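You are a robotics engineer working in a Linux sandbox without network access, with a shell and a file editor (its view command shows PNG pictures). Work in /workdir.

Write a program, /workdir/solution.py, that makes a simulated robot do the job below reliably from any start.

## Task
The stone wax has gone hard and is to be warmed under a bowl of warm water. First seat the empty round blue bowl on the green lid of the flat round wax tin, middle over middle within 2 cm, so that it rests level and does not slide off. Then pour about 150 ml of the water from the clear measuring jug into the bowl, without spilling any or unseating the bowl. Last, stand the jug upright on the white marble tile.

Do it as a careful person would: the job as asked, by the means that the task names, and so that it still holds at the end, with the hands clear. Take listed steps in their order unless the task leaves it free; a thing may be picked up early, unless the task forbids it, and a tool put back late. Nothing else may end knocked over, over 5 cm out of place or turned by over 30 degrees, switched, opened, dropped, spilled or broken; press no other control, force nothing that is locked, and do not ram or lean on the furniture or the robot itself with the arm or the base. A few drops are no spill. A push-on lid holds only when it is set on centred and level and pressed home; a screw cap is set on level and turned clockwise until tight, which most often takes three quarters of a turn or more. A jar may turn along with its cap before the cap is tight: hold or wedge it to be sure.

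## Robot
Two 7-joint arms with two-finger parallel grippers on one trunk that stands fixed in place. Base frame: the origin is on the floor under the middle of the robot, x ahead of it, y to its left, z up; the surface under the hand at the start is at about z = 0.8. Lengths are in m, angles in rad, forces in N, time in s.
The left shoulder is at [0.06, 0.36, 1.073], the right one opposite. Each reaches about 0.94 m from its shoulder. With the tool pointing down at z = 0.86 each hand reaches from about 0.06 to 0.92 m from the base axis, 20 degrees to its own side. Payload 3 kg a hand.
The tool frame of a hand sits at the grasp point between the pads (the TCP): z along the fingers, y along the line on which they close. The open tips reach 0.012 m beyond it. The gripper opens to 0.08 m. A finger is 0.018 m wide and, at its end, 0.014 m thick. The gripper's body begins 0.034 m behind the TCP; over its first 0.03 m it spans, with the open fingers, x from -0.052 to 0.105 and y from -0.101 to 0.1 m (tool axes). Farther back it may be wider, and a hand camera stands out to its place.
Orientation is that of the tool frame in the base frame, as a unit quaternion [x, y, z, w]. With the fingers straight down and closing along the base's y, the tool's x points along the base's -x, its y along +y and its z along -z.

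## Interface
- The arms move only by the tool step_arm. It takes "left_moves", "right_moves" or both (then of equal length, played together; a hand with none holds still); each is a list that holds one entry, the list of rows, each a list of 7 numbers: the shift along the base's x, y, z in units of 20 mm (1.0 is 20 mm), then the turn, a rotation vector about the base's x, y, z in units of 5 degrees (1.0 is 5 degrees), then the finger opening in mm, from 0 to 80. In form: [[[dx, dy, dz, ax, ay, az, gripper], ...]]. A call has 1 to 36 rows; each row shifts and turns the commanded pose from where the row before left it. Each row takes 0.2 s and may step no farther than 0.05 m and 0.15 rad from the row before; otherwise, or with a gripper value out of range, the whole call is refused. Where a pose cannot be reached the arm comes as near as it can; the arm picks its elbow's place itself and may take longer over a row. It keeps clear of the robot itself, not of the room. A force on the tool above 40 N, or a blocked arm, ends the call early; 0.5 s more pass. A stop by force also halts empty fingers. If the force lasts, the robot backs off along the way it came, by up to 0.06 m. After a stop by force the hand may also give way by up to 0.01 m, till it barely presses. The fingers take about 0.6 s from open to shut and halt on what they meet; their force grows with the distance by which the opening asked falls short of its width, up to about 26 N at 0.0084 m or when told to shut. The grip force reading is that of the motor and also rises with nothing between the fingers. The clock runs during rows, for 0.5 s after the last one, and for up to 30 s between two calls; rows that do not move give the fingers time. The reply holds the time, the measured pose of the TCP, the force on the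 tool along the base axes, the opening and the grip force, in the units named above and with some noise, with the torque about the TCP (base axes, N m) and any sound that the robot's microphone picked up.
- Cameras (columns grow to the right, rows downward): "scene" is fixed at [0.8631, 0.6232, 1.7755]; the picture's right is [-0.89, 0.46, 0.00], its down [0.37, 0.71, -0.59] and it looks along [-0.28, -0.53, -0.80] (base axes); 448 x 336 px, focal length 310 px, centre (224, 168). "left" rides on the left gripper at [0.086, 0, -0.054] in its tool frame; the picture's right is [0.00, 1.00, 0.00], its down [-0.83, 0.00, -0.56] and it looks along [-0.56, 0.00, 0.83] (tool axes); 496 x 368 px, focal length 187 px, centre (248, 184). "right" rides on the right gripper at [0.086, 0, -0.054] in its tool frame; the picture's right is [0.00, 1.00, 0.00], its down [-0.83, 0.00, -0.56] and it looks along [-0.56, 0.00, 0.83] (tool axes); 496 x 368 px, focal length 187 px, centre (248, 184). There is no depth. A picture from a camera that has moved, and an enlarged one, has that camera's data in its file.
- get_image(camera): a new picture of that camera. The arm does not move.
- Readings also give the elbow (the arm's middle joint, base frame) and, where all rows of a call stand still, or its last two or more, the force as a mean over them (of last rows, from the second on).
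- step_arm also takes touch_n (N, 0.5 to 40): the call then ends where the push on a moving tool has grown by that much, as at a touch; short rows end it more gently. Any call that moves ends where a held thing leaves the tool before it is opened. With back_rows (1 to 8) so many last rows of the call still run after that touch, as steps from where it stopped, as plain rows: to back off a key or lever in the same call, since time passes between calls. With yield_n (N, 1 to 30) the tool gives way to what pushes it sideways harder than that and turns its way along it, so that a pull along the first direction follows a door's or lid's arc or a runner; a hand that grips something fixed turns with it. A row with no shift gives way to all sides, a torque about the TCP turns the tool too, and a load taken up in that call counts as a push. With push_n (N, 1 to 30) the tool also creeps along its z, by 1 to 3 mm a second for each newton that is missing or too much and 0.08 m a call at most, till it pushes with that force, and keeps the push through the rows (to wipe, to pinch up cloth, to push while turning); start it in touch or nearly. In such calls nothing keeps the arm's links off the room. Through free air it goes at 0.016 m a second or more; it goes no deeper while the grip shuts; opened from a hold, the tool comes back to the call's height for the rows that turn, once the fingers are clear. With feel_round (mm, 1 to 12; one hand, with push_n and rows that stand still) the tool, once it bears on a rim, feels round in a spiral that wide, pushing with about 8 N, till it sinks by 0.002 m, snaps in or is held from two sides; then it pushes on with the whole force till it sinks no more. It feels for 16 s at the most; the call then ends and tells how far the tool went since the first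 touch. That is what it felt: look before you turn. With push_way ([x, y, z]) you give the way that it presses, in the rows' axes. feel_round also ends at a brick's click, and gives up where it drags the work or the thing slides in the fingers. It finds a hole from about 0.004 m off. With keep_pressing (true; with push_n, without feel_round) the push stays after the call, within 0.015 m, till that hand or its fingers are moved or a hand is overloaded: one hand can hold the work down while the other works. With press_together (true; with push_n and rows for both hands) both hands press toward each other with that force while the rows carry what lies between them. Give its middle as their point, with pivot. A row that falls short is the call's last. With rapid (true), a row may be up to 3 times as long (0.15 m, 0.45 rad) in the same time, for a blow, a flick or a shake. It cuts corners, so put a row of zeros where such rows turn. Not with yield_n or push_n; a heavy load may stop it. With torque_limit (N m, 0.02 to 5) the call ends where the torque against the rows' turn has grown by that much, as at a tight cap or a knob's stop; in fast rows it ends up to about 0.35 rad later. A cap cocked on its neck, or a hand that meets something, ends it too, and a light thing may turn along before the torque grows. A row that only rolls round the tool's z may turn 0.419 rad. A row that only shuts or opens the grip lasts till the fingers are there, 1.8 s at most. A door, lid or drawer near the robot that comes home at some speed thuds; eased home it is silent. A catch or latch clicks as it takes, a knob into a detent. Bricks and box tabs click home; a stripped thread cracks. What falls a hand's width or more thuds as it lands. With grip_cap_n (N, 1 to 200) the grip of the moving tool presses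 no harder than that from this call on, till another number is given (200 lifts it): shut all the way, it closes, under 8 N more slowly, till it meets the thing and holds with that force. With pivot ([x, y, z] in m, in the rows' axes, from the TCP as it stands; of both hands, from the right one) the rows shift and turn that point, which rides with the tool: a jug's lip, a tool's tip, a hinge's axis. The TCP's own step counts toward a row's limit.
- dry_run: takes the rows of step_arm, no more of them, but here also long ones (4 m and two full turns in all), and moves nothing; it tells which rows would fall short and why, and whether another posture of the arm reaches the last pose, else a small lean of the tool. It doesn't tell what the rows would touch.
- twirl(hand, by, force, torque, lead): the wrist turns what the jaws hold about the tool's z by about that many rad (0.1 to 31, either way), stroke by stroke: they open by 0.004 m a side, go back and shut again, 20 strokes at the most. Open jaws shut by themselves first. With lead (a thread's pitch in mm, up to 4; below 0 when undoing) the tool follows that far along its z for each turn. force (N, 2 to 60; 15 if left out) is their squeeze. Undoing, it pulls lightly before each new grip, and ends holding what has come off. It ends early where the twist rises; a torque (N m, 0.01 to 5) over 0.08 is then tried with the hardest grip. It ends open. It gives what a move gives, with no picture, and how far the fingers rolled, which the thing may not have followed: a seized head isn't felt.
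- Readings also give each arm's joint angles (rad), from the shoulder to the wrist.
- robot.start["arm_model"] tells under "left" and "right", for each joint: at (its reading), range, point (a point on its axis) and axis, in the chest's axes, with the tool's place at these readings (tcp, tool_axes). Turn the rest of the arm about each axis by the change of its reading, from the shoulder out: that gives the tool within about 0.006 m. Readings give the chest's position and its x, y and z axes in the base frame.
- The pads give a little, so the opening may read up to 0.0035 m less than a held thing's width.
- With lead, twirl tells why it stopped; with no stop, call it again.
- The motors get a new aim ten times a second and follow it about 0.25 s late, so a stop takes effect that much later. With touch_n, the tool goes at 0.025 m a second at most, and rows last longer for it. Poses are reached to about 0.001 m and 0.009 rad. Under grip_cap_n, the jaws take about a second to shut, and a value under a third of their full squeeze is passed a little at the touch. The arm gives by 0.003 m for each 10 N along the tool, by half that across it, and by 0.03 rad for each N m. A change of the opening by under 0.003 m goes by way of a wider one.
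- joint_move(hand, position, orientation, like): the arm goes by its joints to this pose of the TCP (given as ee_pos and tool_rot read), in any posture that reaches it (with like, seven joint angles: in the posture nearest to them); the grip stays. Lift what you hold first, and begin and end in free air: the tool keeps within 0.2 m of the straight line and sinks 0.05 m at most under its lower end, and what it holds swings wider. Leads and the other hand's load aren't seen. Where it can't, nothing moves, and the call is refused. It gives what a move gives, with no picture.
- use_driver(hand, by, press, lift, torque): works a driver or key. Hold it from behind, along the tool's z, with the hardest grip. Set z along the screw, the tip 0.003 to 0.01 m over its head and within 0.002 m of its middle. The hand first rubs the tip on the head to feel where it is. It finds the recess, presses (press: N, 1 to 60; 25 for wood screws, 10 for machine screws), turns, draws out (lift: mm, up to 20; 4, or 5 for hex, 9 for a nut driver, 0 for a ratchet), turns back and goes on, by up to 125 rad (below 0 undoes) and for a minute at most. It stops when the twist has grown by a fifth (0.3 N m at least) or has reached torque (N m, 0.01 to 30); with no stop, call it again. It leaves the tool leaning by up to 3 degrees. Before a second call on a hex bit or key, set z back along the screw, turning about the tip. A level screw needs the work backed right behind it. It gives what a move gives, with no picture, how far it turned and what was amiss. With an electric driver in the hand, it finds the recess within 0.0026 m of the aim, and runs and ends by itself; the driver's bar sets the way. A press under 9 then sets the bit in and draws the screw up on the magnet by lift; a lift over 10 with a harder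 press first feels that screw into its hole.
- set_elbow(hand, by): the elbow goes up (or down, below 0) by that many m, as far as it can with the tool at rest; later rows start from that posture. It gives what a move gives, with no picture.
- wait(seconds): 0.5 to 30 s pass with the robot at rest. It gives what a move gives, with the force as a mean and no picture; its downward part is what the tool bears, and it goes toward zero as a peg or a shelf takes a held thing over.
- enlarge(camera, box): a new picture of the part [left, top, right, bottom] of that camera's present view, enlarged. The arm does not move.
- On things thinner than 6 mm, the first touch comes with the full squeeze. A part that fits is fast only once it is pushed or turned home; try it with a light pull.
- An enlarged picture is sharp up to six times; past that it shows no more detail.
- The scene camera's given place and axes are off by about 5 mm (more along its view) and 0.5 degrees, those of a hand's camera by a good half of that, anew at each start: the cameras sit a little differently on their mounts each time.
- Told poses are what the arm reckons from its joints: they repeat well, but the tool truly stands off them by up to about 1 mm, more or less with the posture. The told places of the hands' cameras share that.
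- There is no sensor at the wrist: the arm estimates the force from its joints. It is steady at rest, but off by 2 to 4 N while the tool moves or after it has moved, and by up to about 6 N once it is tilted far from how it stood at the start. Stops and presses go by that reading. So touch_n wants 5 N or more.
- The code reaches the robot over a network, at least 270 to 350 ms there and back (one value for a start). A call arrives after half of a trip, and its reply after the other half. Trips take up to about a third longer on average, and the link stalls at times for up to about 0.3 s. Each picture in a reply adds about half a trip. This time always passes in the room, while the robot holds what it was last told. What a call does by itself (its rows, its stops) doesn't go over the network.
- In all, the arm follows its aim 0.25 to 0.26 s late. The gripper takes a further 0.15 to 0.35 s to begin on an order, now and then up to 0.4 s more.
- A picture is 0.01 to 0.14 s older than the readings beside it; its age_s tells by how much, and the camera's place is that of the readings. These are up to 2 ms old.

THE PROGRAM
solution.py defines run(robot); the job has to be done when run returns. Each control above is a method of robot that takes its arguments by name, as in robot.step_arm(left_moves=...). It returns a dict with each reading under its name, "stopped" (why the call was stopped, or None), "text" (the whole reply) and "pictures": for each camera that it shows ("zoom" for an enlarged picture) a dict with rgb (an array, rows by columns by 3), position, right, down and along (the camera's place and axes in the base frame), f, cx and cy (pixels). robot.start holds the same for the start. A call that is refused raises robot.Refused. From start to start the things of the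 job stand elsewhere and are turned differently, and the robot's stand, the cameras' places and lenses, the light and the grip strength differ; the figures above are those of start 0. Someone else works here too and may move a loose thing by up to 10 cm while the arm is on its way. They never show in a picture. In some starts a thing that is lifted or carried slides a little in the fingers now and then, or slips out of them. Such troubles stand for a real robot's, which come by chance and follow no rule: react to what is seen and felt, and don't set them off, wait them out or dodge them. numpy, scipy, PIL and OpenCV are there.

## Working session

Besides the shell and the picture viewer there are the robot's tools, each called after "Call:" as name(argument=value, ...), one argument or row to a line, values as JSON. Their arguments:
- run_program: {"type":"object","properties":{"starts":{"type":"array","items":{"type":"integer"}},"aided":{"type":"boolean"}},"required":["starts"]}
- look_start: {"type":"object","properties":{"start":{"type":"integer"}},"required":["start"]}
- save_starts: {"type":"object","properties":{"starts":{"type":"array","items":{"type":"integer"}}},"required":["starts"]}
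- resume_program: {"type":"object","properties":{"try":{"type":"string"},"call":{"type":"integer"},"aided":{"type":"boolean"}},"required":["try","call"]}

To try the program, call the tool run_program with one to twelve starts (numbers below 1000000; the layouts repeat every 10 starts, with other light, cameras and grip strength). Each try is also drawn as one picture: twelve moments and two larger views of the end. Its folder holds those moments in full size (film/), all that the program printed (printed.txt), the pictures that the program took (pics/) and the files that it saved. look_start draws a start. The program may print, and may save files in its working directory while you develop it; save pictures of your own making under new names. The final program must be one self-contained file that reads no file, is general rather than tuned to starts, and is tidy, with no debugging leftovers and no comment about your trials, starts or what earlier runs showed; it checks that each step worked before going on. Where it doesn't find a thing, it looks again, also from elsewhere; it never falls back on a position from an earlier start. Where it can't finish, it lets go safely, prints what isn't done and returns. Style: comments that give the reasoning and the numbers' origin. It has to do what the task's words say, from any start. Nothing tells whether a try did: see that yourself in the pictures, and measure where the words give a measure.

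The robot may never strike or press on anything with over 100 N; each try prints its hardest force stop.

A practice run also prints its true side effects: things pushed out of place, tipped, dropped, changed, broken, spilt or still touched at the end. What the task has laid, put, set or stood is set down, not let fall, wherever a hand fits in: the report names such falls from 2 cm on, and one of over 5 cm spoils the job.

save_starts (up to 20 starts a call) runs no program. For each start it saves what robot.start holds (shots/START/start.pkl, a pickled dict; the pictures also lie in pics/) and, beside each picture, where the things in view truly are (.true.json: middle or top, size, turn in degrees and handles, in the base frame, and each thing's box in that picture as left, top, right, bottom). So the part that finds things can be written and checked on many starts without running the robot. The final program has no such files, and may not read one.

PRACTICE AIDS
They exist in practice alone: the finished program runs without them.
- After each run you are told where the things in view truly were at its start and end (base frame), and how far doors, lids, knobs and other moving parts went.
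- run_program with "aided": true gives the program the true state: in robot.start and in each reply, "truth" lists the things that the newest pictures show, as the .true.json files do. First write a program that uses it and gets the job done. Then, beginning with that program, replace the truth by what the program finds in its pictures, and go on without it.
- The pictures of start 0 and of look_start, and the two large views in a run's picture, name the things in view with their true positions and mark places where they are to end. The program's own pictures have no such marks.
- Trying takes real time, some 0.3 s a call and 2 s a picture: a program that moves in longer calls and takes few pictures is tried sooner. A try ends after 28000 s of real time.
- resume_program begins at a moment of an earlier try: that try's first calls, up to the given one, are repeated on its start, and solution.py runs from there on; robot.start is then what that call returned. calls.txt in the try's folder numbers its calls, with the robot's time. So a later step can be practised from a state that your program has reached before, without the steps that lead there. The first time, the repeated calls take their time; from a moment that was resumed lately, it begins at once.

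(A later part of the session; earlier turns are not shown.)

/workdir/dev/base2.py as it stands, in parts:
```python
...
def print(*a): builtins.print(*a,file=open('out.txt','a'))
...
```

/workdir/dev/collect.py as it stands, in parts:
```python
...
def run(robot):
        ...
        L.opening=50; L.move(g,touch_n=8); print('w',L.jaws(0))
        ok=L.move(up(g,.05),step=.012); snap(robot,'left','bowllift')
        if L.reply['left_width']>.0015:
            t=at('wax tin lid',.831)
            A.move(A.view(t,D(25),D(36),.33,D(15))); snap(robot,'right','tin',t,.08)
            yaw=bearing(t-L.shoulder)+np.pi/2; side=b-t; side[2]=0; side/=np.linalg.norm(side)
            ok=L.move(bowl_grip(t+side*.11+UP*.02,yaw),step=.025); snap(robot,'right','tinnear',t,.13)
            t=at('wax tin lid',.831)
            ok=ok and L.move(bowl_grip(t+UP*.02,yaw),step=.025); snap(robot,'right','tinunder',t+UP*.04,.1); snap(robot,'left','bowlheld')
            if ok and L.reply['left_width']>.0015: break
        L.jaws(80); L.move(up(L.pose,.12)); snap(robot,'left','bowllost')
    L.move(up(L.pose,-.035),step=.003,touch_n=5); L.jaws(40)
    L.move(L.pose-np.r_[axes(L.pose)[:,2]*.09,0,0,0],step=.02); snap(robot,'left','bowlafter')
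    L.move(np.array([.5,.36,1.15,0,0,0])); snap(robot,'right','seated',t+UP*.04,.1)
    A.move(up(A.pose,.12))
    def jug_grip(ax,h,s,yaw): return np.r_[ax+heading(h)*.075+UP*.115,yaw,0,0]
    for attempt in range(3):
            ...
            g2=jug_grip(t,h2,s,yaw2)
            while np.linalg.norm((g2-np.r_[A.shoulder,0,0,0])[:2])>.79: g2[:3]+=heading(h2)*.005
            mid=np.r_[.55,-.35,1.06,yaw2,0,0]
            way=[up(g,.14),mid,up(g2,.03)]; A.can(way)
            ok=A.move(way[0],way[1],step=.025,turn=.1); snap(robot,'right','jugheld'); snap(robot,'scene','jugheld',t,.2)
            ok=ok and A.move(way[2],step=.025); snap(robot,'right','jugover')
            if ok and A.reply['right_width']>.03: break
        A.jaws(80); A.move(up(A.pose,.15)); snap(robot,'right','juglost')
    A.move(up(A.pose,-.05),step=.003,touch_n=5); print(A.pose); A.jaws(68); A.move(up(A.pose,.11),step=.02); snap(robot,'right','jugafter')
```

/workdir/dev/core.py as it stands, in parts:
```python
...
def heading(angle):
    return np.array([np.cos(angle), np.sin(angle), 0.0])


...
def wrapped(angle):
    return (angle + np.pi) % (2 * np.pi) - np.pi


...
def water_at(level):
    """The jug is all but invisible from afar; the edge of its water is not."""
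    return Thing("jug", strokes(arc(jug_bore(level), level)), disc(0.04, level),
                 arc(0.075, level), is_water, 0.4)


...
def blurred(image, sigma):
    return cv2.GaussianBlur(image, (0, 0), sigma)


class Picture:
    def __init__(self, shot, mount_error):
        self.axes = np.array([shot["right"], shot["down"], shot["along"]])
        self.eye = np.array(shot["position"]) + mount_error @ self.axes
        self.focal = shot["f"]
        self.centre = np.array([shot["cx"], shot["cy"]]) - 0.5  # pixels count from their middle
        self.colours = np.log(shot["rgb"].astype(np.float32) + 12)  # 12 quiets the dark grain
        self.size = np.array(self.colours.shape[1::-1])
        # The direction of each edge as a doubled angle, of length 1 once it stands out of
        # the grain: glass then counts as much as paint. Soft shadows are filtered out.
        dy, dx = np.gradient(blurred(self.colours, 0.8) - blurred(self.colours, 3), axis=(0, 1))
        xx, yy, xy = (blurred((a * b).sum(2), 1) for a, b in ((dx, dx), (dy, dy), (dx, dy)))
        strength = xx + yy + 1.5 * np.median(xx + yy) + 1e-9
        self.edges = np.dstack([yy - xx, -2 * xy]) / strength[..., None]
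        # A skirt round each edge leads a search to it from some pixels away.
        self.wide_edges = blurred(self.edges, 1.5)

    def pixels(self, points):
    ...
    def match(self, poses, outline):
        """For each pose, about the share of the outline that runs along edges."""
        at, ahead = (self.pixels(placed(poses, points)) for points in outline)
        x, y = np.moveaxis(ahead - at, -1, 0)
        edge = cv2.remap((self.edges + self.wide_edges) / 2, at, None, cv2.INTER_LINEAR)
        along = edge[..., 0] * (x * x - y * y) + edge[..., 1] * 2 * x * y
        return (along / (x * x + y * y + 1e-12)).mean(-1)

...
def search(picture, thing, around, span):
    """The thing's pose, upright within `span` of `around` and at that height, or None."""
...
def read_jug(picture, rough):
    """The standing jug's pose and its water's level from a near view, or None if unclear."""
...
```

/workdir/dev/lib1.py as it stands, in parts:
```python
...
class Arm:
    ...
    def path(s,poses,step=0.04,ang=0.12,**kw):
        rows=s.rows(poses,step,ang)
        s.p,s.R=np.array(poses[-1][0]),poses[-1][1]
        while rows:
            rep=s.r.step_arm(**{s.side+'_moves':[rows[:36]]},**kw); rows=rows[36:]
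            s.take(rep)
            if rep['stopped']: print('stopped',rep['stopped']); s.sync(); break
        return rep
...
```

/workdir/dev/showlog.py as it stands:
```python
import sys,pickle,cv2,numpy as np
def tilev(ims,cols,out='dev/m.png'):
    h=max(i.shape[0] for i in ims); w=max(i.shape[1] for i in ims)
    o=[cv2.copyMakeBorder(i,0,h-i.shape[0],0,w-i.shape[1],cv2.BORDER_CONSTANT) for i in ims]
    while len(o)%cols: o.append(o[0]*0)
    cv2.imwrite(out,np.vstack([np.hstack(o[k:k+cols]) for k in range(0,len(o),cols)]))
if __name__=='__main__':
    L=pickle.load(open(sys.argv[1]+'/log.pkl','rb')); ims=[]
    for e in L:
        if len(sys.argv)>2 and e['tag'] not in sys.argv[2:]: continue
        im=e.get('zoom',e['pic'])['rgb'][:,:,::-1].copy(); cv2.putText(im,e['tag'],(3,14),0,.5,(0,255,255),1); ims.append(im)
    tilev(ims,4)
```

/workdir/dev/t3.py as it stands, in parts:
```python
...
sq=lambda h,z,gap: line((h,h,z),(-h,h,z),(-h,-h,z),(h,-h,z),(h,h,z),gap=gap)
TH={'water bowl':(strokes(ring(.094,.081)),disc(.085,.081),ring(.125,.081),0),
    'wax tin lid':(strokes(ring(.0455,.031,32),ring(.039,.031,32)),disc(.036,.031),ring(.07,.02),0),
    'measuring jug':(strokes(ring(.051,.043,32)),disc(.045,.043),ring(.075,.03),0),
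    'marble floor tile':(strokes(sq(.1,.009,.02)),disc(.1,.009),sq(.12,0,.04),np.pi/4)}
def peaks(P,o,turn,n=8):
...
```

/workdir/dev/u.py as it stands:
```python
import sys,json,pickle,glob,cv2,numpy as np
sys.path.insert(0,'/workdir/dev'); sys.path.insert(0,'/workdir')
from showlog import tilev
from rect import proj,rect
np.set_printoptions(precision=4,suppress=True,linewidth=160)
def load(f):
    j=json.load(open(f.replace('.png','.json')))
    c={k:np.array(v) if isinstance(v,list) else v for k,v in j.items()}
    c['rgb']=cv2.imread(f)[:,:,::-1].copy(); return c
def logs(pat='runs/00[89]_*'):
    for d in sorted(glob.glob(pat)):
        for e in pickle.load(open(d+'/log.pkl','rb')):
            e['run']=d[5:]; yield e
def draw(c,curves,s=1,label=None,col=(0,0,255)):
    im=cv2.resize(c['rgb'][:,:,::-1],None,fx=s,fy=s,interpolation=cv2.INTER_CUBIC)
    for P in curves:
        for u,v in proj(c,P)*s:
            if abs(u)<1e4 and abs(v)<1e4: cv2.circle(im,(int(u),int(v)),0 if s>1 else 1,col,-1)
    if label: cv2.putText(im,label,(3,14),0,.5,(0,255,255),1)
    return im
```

```bash
cd /workdir; python3 - <<'E'
s=open('dev/core.py').read()
s=s.replace('''        self.edges = np.dstack([yy - xx, -2 * xy]) / strength[..., None]
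        # A skirt round each edge leads a search to it from some pixels away.
        self.wide_edges = blurred(self.edges, 1.5)
''','''        edges = np.dstack([yy - xx, -2 * xy]) / strength[..., None]
        # A skirt round each edge leads a search to it from some pixels away.
        self.edges = (edges + blurred(edges, 1.5)) / 2
''').replace("cv2.remap((self.edges + self.wide_edges) / 2, at,","cv2.remap(self.edges, at,")
open('dev/core.py','w').write(s)
E
cat > dev/t5.py <<'E'
import sys,time; sys.path.insert(0,'dev')
from u import *; import core as C
Z=np.zeros(3)
def true(e,n):
    T=e['truth'][n]; c=np.array(T['centre'][:2])
    if 'jug' in n: c=c-.0125*C.heading(np.radians(T['yaw']))[:2]
    return c
N={'bowl':'water bowl','tin':'wax tin lid','jug':'measuring jug','tile':'marble floor tile'}
A={}
for e in pickle.load(open('dev/cal.pkl','rb')):
    tag=e['tag']; jobs=[]
    if tag=='surveyL': jobs=[(C.BOWL,[.71,.28],.5),(C.TIN,[.71,.28],.5)]
    if tag=='surveyR': jobs=[(t,[.71,-.28],.5) for t in(C.TIN,C.TILE,C.water_at(.04))]
    if tag in('jugtop','jugpre'): jobs=[(C.water_at(.04),None,.14)]
    if tag=='bowlpre': jobs=[(C.BOWL,None,.14)]
    if tag in('tin','tinnear'): jobs=[(C.TIN,None,.14)]
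    if tag in('tinunder','seated'): jobs=[(C.COVERED_TIN,None,.14)]
    if tag in('jugover','jugheld','jugafter'): jobs=[(C.TILE,None,.14)]
    for t,ar,span in jobs:
        if e['truth']['measuring jug']['tilt']>5: continue
        P=C.Picture(e['pic'],Z); c=true(e,N[t.name]); t0=time.time()
        q=C.search(P,t,np.r_[ar if ar else c+[.03,-.04],.8],span); t0=time.time()-t0
        if q is None: r=(e['run'][-2:],None)
        else: r=(e['run'][-2:],round(float(np.linalg.norm(q[:2]-c))*1000),round(float(P.match(q[None],t.outline)[0]),2))
        A.setdefault((tag,t.name),[]).append(r)
        if tag=='jugtop' and q is not None:
            s=C.read_jug(C.Picture(e['zoom'],Z),q)
            A.setdefault(('read',''),[]).append(None if s is None else (round(np.linalg.norm(s[0][:2]-c)*1000),round(np.degrees(C.wrapped(s[0][3]+np.pi-np.radians(e['truth']['measuring jug']['yaw'])))),round(s[1]*1000)))
for k,v in A.items(): print(k,str(v).replace("'",'').replace(', ',' '))
E
time python3 dev/t5.py
```

```text
('surveyL', 'bowl') [(21 1 0.96) (23 3 0.84) (29 2 0.86) (30 1 0.93) (32 2 0.9) (34 2 0.91) (35 2 0.91) (36 3 0.92) (37 2 0.87) (38 1 0.93) (41 2 0.93) (43 3 0.87) (45 1 0.91) (48 1 0.93) (49 2 0.85)]
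('surveyL', 'tin') [(21 4 0.92) (23 5 0.82) (29 6 0.85) (30 6 0.88) (32 4 0.86) (34 2 0.86) (35 3 0.82) (36 8 0.84) (37 2 0.87) (38 4 0.83) (41 7 0.89) (43 5 0.83) (45 4 0.83) (48 6 0.85) (49 2 0.85)]
('surveyR', 'tin') [(21 5 0.85) (23 5 0.87) (29 6 0.87) (30 5 0.87) (32 6 0.84) (34 6 0.81) (35 4 0.91) (36 3 0.83) (37 8 0.84) (38 5 0.84) (41 6 0.81) (43 5 0.88) (45 6 0.9) (48 10 0.84) (49 6 0.85)]
('surveyR', 'tile') [(21 2 0.77) (23 3 0.71) (29 9 0.79) (30 1 0.78) (32 2 0.82) (34 1 0.63) (35 4 0.84) (36 3 0.72) (37 8 0.67) (38 2 0.83) (41 4 0.75) (43 6 0.75) (45 5 0.82) (48 4 0.77) (49 8 0.75)]
('surveyR', 'jug') [(21 3 0.85) (23 2 0.77) (29 6 0.71) (30 3 0.8) (32 6 0.65) (34 4 0.47) (35 4 0.81) (36 2 0.71) (37 2 0.66) (38 4 0.77) (41 0 0.85) (43 0 0.85) (45 4 0.76) (48 1 0.63) (49 5 0.78)]
('jugtop', 'jug') [(21 3 0.87) (21 5 0.85) (23 2 0.82) (23 4 0.83) (29 4 0.89) (29 3 0.89) (30 4 0.86) (30 8 0.59) (30 1 0.78) (32 6 0.85) (32 6 0.83) (32 None) (32 None) (34 4 0.79) (34 4 0.77) (35 3 0.84) (35 4 0.84) (36 3 0.84) (36 3 0.83) (37 2 0.79) (37 2 0.71) (38 2 0.85) (38 3 0.83) (41 5 0.84) (41 2 0.83) (43 5 0.86) (43 2 0.83) (43 2 0.84) (45 4 0.8) (45 4 0.8) (48 3 0.76) (48 3 0.78) (49 3 0.93) (49 3 0.9)]
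('read', '') [(3 -1 41) (3 -1 43) (4 0 40) (3 0 40) (3 1 34) (3 0 37) (4 0 41) (4 0 41) (2 -1 34) (3 -1 44) (3 0 44) (4 1 41) (5 0 42) (2 0 41) (2 0 46) (2 -1 40) (2 -1 42) (1 0 42) (3 1 42) (3 1 40) (2 1 43) (3 -1 42) (2 -2 42) (1 0 38) (1 0 44) (1 -1 43) (3 -1 42) (3 0 43) (2 1 44) (2 1 42) (3 1 37) (3 1 40)]
('bowlpre', 'bowl') [(21 3 0.93) (23 1 0.9) (29 1 0.9) (30 1 0.89) (30 1 0.92) (32 2 0.9) (32 1 0.91) (34 3 0.92) (35 1 0.88) (36 3 0.88) (37 1 0.9) (38 0 0.93) (41 3 0.88) (43 1 0.94) (45 1 0.91) (48 2 0.94) (49 2 0.91)]
('tin', 'tin') [(21 3 0.86) (23 1 0.84) (29 3 0.73) (30 3 0.83) (30 0 0.82) (32 5 0.81) (32 5 0.81) (34 1 0.71) (35 4 0.83) (36 2 0.81) (37 9 0.75) (38 2 0.8) (41 6 0.81) (43 6 0.84) (45 6 0.8) (48 8 0.74) (49 5 0.83)]
('tinnear', 'tin') [(21 3 0.82) (23 1 0.79) (29 2 0.72) (30 3 0.82) (30 1 0.78) (32 5 0.81) (32 2 0.78) (34 1 0.63) (35 3 0.81) (36 3 0.74) (37 5 0.72) (38 3 0.77) (41 3 0.77) (43 5 0.82) (45 3 0.79) (48 5 0.71) (49 5 0.78)]
('tinunder', 'tin') [(21 16 0.66) (23 8 0.78) (29 191 0.68) (30 1 0.75) (30 2 0.74) (32 5 0.79) (32 12 0.49) (34 210 0.65) (35 14 0.61) (36 13 0.68) (37 18 0.56) (38 11 0.61) (41 14 0.7) (43 8 0.82) (45 11 0.51) (48 13 0.52) (49 7 0.78)]
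('seated', 'tin') [(21 4 0.61) (23 10 0.57) (29 191 0.68) (30 3 0.66) (32 None) (34 212 0.66) (35 2 0.67) (36 3 0.53) (37 None) (38 1 0.59) (41 6 0.61) (43 13 0.65) (45 None) (48 3 0.54) (49 14 0.61)]
('jugpre', 'jug') [(21 3 0.67) (23 5 0.52) (29 6 0.83) (30 6 0.59) (30 6 0.53) (32 4 0.7) (32 4 0.45) (32 None) (34 8 0.53) (35 5 0.74) (36 4 0.62) (37 7 0.65) (38 5 0.78) (41 6 0.57) (43 10 0.54) (43 4 0.56) (45 6 0.7) (48 3 0.64) (49 4 0.84)]
('jugheld', 'tile') [(21 2 0.56) (23 None) (29 None) (30 None) (30 None) (32 3 0.63) (34 None) (36 None) (37 None) (38 None) (41 5 0.58) (43 1 0.62) (43 None) (45 3 0.62) (48 None) (49 None)]
('jugover', 'tile') [(21 3 0.67) (23 1 0.62) (29 2 0.67) (30 2 0.61) (32 0 0.71) (34 None) (36 2 0.71) (37 None) (38 None) (41 1 0.63) (43 1 0.62) (43 1 0.7) (45 None) (48 None) (49 0 0.65)]
('jugafter', 'tile') [(21 1 0.77) (23 1 0.73) (29 1 0.8) (30 3 0.75) (32 None) (34 1 0.61) (36 1 0.78) (37 2 0.69) (38 2 0.66) (41 2 0.75) (43 2 0.78) (45 1 0.76) (48 2 0.63) (49 1 0.77)]
real	1m7.472s
user	1m8.053s
sys	0m1.115s
```

```bash
cd /workdir; ls; ls dev; wc -l dev/core.py; sed -n 1,420p dev/core.py
```

```text
dev
pics
runs
shots
solution.py
start0
base2.py
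brief.py
cal.pkl
collect.py
core.py
lib0.py
lib1.py
m.png
mont.py
ov0.png
ov1.png
ov2.png
ov3.png
ov4.png
overview.py
reach.py
rect.py
see0.py
showlog.py
t1.py
t2.py
t3.py
t4.py
t5.py
tags.py
u.py
vol.py
880 dev/core.py
"""Seat the bowl on the wax tin, pour 150 ml into it and stand the jug on the tile.

Each thing is found by laying its outline over the edges in the hand cameras' pictures.
One hand works while the other one watches. The left hand moves the bowl, the right one
the jug; both hold by pinching the wall at the rim.

A pose is [x, y, z, yaw, lean about x, lean about y]: first the yaw, then the lean. The
yaw is never wrapped, so it also tells how far a wrist is wound. A thing's origin is the
middle of its foot. A hand's is the TCP, with z pointing up the wrist and the camera at -x.
Sizes of things were measured in enlarged pictures; all lengths are in m.
"""
import cv2
import numpy as np
from scipy.spatial.transform import Rotation

DEG = np.pi / 180
UP = np.array([0.0, 0.0, 1.0])

TABLE = 0.8
WANTED_ML = 150
BOWL_RADIUS, BOWL_HEIGHT = 0.095, 0.081
TIN_HEIGHT = 0.031
TILE_HALF, TILE_HEIGHT = 0.1, 0.009
JUG_HEIGHT = 0.145
JUG_LIP = np.array([0.071, 0.0, JUG_HEIGHT])  # the spout points along the jug's x
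CAMERA = np.array([-0.086, 0.0, 0.054])  # its place on the hand
CARRY_HEIGHT = 0.05  # clears the tin, yet what slips out lands on its foot


class Setback(Exception):
    """A step did not work out; it may be tried again from a safe state."""


# ---------------------------------------------------------------- geometry

def heading(angle):
    return np.array([np.cos(angle), np.sin(angle), 0.0])


def bearing(vector):
    return np.arctan2(vector[..., 1], vector[..., 0])


def wrapped(angle):
    return (angle + np.pi) % (2 * np.pi) - np.pi


def apart(a, b):
    """Distance on the level."""
    return np.linalg.norm(a[..., :2] - b[..., :2], axis=-1)


def pose_at(position, yaw=0.0, lean=0.0, towards=0.0):
    """A pose whose top leans by `lean` towards the bearing `towards`."""
    return np.r_[position[:3], yaw, -lean * np.sin(towards), lean * np.cos(towards)]


def axes_of(poses):
    flat = poses.reshape(-1, 6)
    zero = np.zeros(len(flat))
    turn = (Rotation.from_rotvec(np.c_[flat[:, 4:], zero])
            * Rotation.from_rotvec(np.c_[zero, zero, flat[:, 3]]))
    return turn.as_matrix().reshape(poses.shape[:-1] + (3, 3))


def pose_from(position, axes, near):
    """The pose with these axes whose yaw is nearest to `near`."""
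    pose = pose_at(position, 0.0, np.arccos(min(axes[2, 2], 1.0)), bearing(axes[:, 2]))
    pose[3] = near + wrapped(bearing(axes_of(pose).T @ axes[:, 0]) - near)
    return pose


def placed(poses, points):
    return points @ np.swapaxes(axes_of(poses), -1, -2) + poses[..., None, :3]


def chained(a, b):
    return pose_from(placed(a, b[:3])[0], axes_of(a) @ axes_of(b), a[3] + b[3])


def inverse(pose):
    back = axes_of(pose).T
    return pose_from(-back @ pose[:3], back, -pose[3])


def raised(pose, height):
    return pose + np.r_[UP * height, 0, 0, 0]


def drawn_back(pose, distance):
    """The pose moved along its own z."""
    return chained(pose, pose_at(UP * distance))


def arc(radius, height, half=np.pi, pieces=48):
    angle = np.linspace(-half, half, pieces + 1)
    return np.c_[radius * np.cos(angle), radius * np.sin(angle), np.full(pieces + 1, height)]


def polyline(corners, piece):
    corners = np.array(corners)
    sides = [np.linspace(a, b, int(np.ceil(np.linalg.norm(b - a) / piece)), endpoint=False)
             for a, b in zip(corners, corners[1:])]
    return np.vstack(sides + [corners[-1:]])


def square(half, height):
    corners = [(1, 1), (-1, 1), (-1, -1), (1, -1), (1, 1)]
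    return polyline([(x * half, y * half, height) for x, y in corners], 0.02)


def disc(radius, height):
    return np.vstack([arc(radius * part, height, pieces=12) for part in (0.4, 0.7, 1.0)])


def strokes(*lines):
    """An outline: the middles of the lines' pieces, and a point just ahead of each."""
    a = np.vstack([line[:-1] for line in lines])
    b = np.vstack([line[1:] for line in lines])
    return np.array([0.5 * a + 0.5 * b, 0.4 * a + 0.6 * b])


# ---------------------------------------------------------------- the things

def jug_bore(height):
    """The jug's inner radius."""
    return 0.0485 + 0.062 * height


def jug_holds(tilt):
    """The ml that stay in the jug at this tilt: thin slices, cut off level with the spout."""
    step = 0.0005
    height = np.arange(0.003, JUG_HEIGHT, step)
    radius = jug_bore(height)
    # The water leaves halfway out along the narrow spout, 0.065 from the axis.
    cut = np.clip((0.065 - (JUG_HEIGHT - height) / np.tan(tilt)) / radius, -1, 1)
    return 1e6 * step * np.sum(radius**2 * (np.arccos(cut) - cut * np.sqrt(1 - cut**2)))


def tilt_that_leaves(ml):
    tilts = np.arange(85, 5, -1) * DEG
    return np.interp(ml, [jug_holds(tilt) for tilt in tilts], tilts)


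def jug_outline():
    """The rim, which swells into the spout, and the top bar of the handle."""
    angle = np.linspace(-np.pi, np.pi, 73)
    radius = 0.0592 + 0.012 * np.exp(-(angle / 0.29)**2)
    half = [(-0.062, 0.011, 0.137), (-0.094, 0.011, 0.137), (-0.096, 0.008, 0.135)]
    handle = polyline(half + [(x, -y, z) for x, y, z in half[::-1]], 0.003)
    return strokes(arc(radius, JUG_HEIGHT, pieces=72), handle)


def finger_outline():
    """Edges of the wide open fingers on the side that faces the camera, as (y, z)."""
    edges = [[(0.040, -0.0085), (0.055, -0.0085), (0.055, 0.006)],
             [(0.050, -0.0075), (0.050, 0.006)],
             [(0.0565, 0.0075), (0.0675, 0.023), (0.0675, 0.033)],
             [(0.0492, 0.0072), (0.0397, 0.0163), (0.046, 0.0285)]]
    return strokes(*[polyline([(-0.008, side * y, z) for y, z in edge], 0.002)
                     for edge in edges for side in (1, -1)])


class Thing:
    """An outline, and a test of the colours inside and outside it.

    Colours are logarithms of (R, G, B), so that their differences outlast a change of
    light. Each limit lies about midway between the thing and its nearest look-alike.
    """

    def __init__(self, name, outline, inside, outside, colours_fit, least_match):
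        self.name, self.outline, self.least_match = name, outline, least_match
        self.inside, self.outside, self.colours_fit = inside, outside, colours_fit


def is_blue(inside, _outside):
    return inside[2] - inside[0] > 0.3


def is_dark_green(inside, outside):
    red, green, blue = inside - outside
    return red < -0.3 and green - red > 0.04 and green - blue > 0.02


def is_brass(inside, outside):
    red, _, blue = inside - outside
    return red - blue > 0.02 and inside[0] > inside[2]


def is_water(inside, outside):
    red, green, blue = inside - outside
    return -0.5 < green < 0.22 and 0.025 < blue - red < 0.25 and green - red > 0.012


def is_white(inside, outside):
    return abs(inside[2] - inside[0] + 0.05) < 0.25 and (inside - outside).mean() > -0.35


def water_at(level):
    """The jug is all but invisible from afar; the edge of its water is not."""
    return Thing("jug", strokes(arc(jug_bore(level), level)), disc(0.04, level),
                 arc(0.075, level), is_water, 0.4)


# The tin's x is turned to the camera: its foot and the lid's skirt show on that side only.
TIN_FRONT = [arc(0.042, 0.0, 1.3, 14), arc(0.0455, 0.019, 1.3, 14)]
TIN = Thing("tin", strokes(*TIN_FRONT, arc(0.0455, 0.029), arc(0.039, TIN_HEIGHT)),
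            disc(0.033, TIN_HEIGHT), arc(0.07, 0.02), is_dark_green, 0.45)
COVERED_TIN = Thing("tin", strokes(*TIN_FRONT), arc(0.042, 0.01, 0.9),
                    arc(0.052, 0.0, 0.9), is_brass, 0.35)
BOWL = Thing("bowl", strokes(arc(BOWL_RADIUS, BOWL_HEIGHT, pieces=72)),
             disc(0.075, BOWL_HEIGHT), arc(0.12, BOWL_HEIGHT), is_blue, 0.4)
TILE = Thing("tile", strokes(square(TILE_HALF, TILE_HEIGHT)), disc(0.09, TILE_HEIGHT),
             square(0.12, 0.0), is_white, 0.55)
JUG_OUTLINE = jug_outline()


# ---------------------------------------------------------------- seeing

def blurred(image, sigma):
    return cv2.GaussianBlur(image, (0, 0), sigma)


class Picture:
    def __init__(self, shot, mount_error):
        self.axes = np.array([shot["right"], shot["down"], shot["along"]])
        self.eye = np.array(shot["position"]) + mount_error @ self.axes
        self.focal = shot["f"]
        self.centre = np.array([shot["cx"], shot["cy"]]) - 0.5  # pixels count from their middle
        self.colours = np.log(shot["rgb"].astype(np.float32) + 12)  # 12 quiets the dark grain
        self.size = np.array(self.colours.shape[1::-1])
        # The direction of each edge as a doubled angle, of length 1 once it stands out of
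        # the grain: glass then counts as much as paint. Soft shadows are filtered out.
        dy, dx = np.gradient(blurred(self.colours, 0.8) - blurred(self.colours, 3), axis=(0, 1))
        xx, yy, xy = (blurred((a * b).sum(2), 1) for a, b in ((dx, dx), (dy, dy), (dx, dy)))
        strength = xx + yy + 1.5 * np.median(xx + yy) + 1e-9
        edges = np.dstack([yy - xx, -2 * xy]) / strength[..., None]
        # A skirt round each edge leads a search to it from some pixels away.
        self.edges = (edges + blurred(edges, 1.5)) / 2

    def pixels(self, points):
        ray = (points - self.eye) @ self.axes.T
        pixels = self.centre + self.focal * ray[..., :2] / np.maximum(ray[..., 2:], 1e-3)
        return pixels.astype(np.float32)

    def shows(self, points):
        pixels = self.pixels(points)
        return ((pixels >= 0) & (pixels <= self.size - 1)).all(-1)

    def colours_at(self, points):
        return cv2.remap(self.colours, self.pixels(points)[None], None, cv2.INTER_LINEAR,
                         borderMode=cv2.BORDER_REPLICATE)[0]

    def match(self, poses, outline):
        """For each pose, about the share of the outline that runs along edges."""
        at, ahead = (self.pixels(placed(poses, points)) for points in outline)
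        x, y = np.moveaxis(ahead - at, -1, 0)
        edge = cv2.remap(self.edges, at, None, cv2.INTER_LINEAR)
        along = edge[..., 0] * (x * x - y * y) + edge[..., 1] * 2 * x * y
        return (along / (x * x + y * y + 1e-12)).mean(-1)

    def colours_fit(self, thing, pose):
        return thing.colours_fit(*(np.median(self.colours_at(placed(pose, points)), axis=0)
                                   for points in (thing.inside, thing.outside)))


def fitted(pictures, outline, pose, spread, rounds=20):
    """The best pose within about `spread` of the given one, and its match.

    Differential evolution: it follows the slanting ridges on which distance trades
    against height and lean, and hidden parts of the outline do not lead it astray.
    """
    chance = np.random.default_rng(0)
    trials = pose + chance.uniform(-1, 1, (100 * rounds, 6)) * spread
    for _ in range(rounds):
        marks = np.mean([picture.match(trials, outline) for picture in pictures], axis=0)
        best = trials[np.argsort(marks)[-50:]]
        a, b, c = best[chance.integers(len(best), size=(3, 300))]
        children = a + chance.uniform(0.1, 0.8, (len(a), 1)) * (b - c)
        trials = np.vstack([best, np.clip(children, pose - spread, pose + spread)])
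    return best[-1], marks.max()


def slack(level, height=0.0, yaw=0.0, lean=0.0):
    return np.array([level, level, height, yaw, lean, lean])


def search(picture, thing, around, span):
    """The thing's pose, upright within `span` of `around` and at that height, or None."""
    step = 3.5 * np.linalg.norm(around[:3] - picture.eye) / picture.focal  # 3.5 px
    offsets = np.arange(-span, span + step, step)
    yaws = np.arange(0, 90, 7.5) * DEG if thing is TILE else [0.0]
    poses = np.array(np.meshgrid(around[0] + offsets, around[1] + offsets, around[2],
                                 yaws, 0, 0)).reshape(6, -1).T
    poses = poses[picture.shows(poses[:, :3])]
    if not len(poses):
        return None
    if thing is not TILE:
        poses[:, 3] = bearing(picture.eye - poses[:, :3])
    batches = np.array_split(poses, len(poses) // 4000 + 1)
    marks = np.concatenate([picture.match(batch, thing.outline) for batch in batches])
    found, best_match = None, thing.least_match
    spread = slack(step, yaw=7.5 * DEG if thing is TILE else 0.0)
    for _ in range(12):
        peak = poses[marks.argmax()]
        marks[apart(poses, peak) < 3 * step] = -1
        pose, match = fitted([picture], thing.outline, peak, spread, rounds=4)
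        if match > best_match and picture.colours_fit(thing, pose):
            found, best_match = pose, match
    return found


def read_jug(picture, rough):
    """The standing jug's pose and its water's level from a near view, or None if unclear."""
    rim = strokes(arc(0.0592, JUG_HEIGHT, pieces=72))
    pose, _ = fitted([picture], rim, rough, slack(0.014, 0.006))
    turns = np.tile(pose, (180, 1))
    turns[:, 3] = np.arange(-180, 180, 2) * DEG
    marks = picture.match(turns, JUG_OUTLINE)
    pose = turns[marks.argmax()]
    # Spout and handle are a third of the outline; they must win clearly over chance edges.
    lead = marks.max() - marks[abs(wrapped(turns[:, 3] - pose[3])) > 20 * DEG].max()
    pose, match = fitted([picture], JUG_OUTLINE, pose, slack(0.003, 0.003, 4 * DEG))
    if match < 0.25 or lead < 0.05:
        return None
    pose[2] = rough[2]
    levels = np.arange(0.008, 0.12, 0.001)
    marks = [picture.match(pose[None], water_at(level).outline)[0] for level in levels]
    return pose, levels[np.argmax(marks)]


def read_pool(picture, bowl):
    """The ml in the bowl, from how far the water has climbed its far wall; 0 if none shows."""
    bowl, _ = fitted([picture], BOWL.outline, bowl, slack(0.008, 0.008))
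    bowl[3] = bearing(bowl[:3] - picture.eye)
    heights = np.arange(0.008, 0.036, 0.0002)
    radii = np.interp(heights, [0.008, 0.0195, 0.036], [0.054, 0.069, 0.08])
    wall = np.vstack([arc(r, z, 60 * DEG) for r, z in zip(radii, heights)])
    colours = picture.colours_at(placed(bowl, wall)).reshape(len(heights), -1, 3)
    # The water greys the blue. Ripples fray its edge, so take the middle of the change.
    blue = (colours[..., 2] - colours[..., 0]).mean(1)
    change = blue[6:] - blue[:-6]
    if change.max() < 0.06:
        return 0.0
    weight = np.maximum(change - change.max() / 2, 0)
    level = np.average(heights[3:-3], weights=weight)
    return np.interp(level, [0.009, 0.0195, 0.036], [0, 135, 430])


# ---------------------------------------------------------------- moving

# The longest row (m, rad) of an empty hand, of a loaded one, and when feeling for a touch.
FREE, LADEN, FEELING = (0.04, 0.13), (0.016, 0.07), (0.004, 0.02)


class Hand:
    def __init__(self, robot, side):
        self.robot, self.side, self.reading = robot, side, robot.start
        model = robot.start["arm_model"][side]
        self.shoulder = np.add(robot.start["chest position"], model["point"][0])
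        self.winding = -np.array(model["range"][6][::-1])  # the last joint turns against the yaw
        self.opening = 80
        self.pose = self.measured(0.0)
        self.way_back = []  # the poses that lead to where the load can be set down
        self.mount_error = self.calibrate(robot.start["pictures"][side])

    def calibrate(self, shot):
        """How far the camera sits off its told place, judged by where it sees the fingers."""
        picture = Picture(shot, np.zeros(3))
        seen, match = fitted([picture], finger_outline(), self.pose, slack(0.013, 0.013), 30)
        return picture.axes @ (self.pose - seen)[:3] if match > 0.4 else np.zeros(3)

    def measured(self, near):
        tool = Rotation.from_quat(self.reading[self.side + "_tool_rot"]).as_matrix()
        return pose_from(np.array(self.reading[self.side + "_ee_pos"]), tool * [-1, 1, -1], near)

    def holds(self):
        """The walls are 3 to 4 mm thick; empty fingers shut to nothing."""
        return self.opening == 0 and self.reading[self.side + "_width"] > 0.0012

    def picture(self):
        shot = self.robot.get_image(camera=self.side)["pictures"][self.side]
        self.last_picture = Picture(shot, self.mount_error)
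        return self.last_picture

    def close_up(self, middle, radius):
        """An enlargement round `middle`; the hand must not have moved since its last picture."""
        whole = self.last_picture
        half = whole.focal * radius / ((middle[:3] - whole.eye) @ whole.axes[2])
        half = np.minimum(half * whole.size / whole.size[1], whole.size / 2)
        centre = np.clip(whole.pixels(middle[:3]), half, whole.size - half)
        box = [int(value) for value in np.r_[centre - half, centre + half]]
        shot = self.robot.enlarge(camera=self.side, box=box)["pictures"]["zoom"]
        return Picture(shot, self.mount_error)

    def rows(self, poses):
        rows = []
        for a, b in zip([self.pose, *poses], poses):
            turn = Rotation.from_matrix(axes_of(b) @ axes_of(a).T).as_rotvec()
            rows.append([*((b - a)[:3] / 0.02).tolist(), *(turn / (5 * DEG)).tolist(), self.opening])
        return {self.side + "_moves": [rows]}

    def paced(self, way, pace, ramp):
        """Poses along the way, a row apart, that gather and lose speed over `ramp` rows."""
        way = np.array([self.pose, *way])
        legs = np.diff(way, axis=0)
        effort = np.maximum(np.linalg.norm(legs[:, :3], axis=1) / pace[0],
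                            (abs(legs[:, 3]) + np.linalg.norm(legs[:, 4:], axis=1)) / pace[1])
        marks = np.r_[0, np.cumsum(effort + 1e-9)]
        calls = int(marks[-1] // (36 - ramp)) + 1  # a call takes 36 rows
        count = np.arange(1, int(marks[-1] / calls) + ramp + 1)
        speed = np.minimum(np.minimum(count, count[::-1]), ramp)
        stops = (np.arange(calls)[:, None] + np.cumsum(speed) / speed.sum()) * marks[-1] / calls
        return np.stack([np.interp(stops, marks, column) for column in way.T], axis=-1)

    def reaches(self, *way):
        poses = np.vstack(self.paced(way, (0.15, 0.5), 1))
        if len(poses) > 36:
            poses = way
        return "every row is in reach" in self.robot.dry_run(**self.rows(poses))["text"]
```

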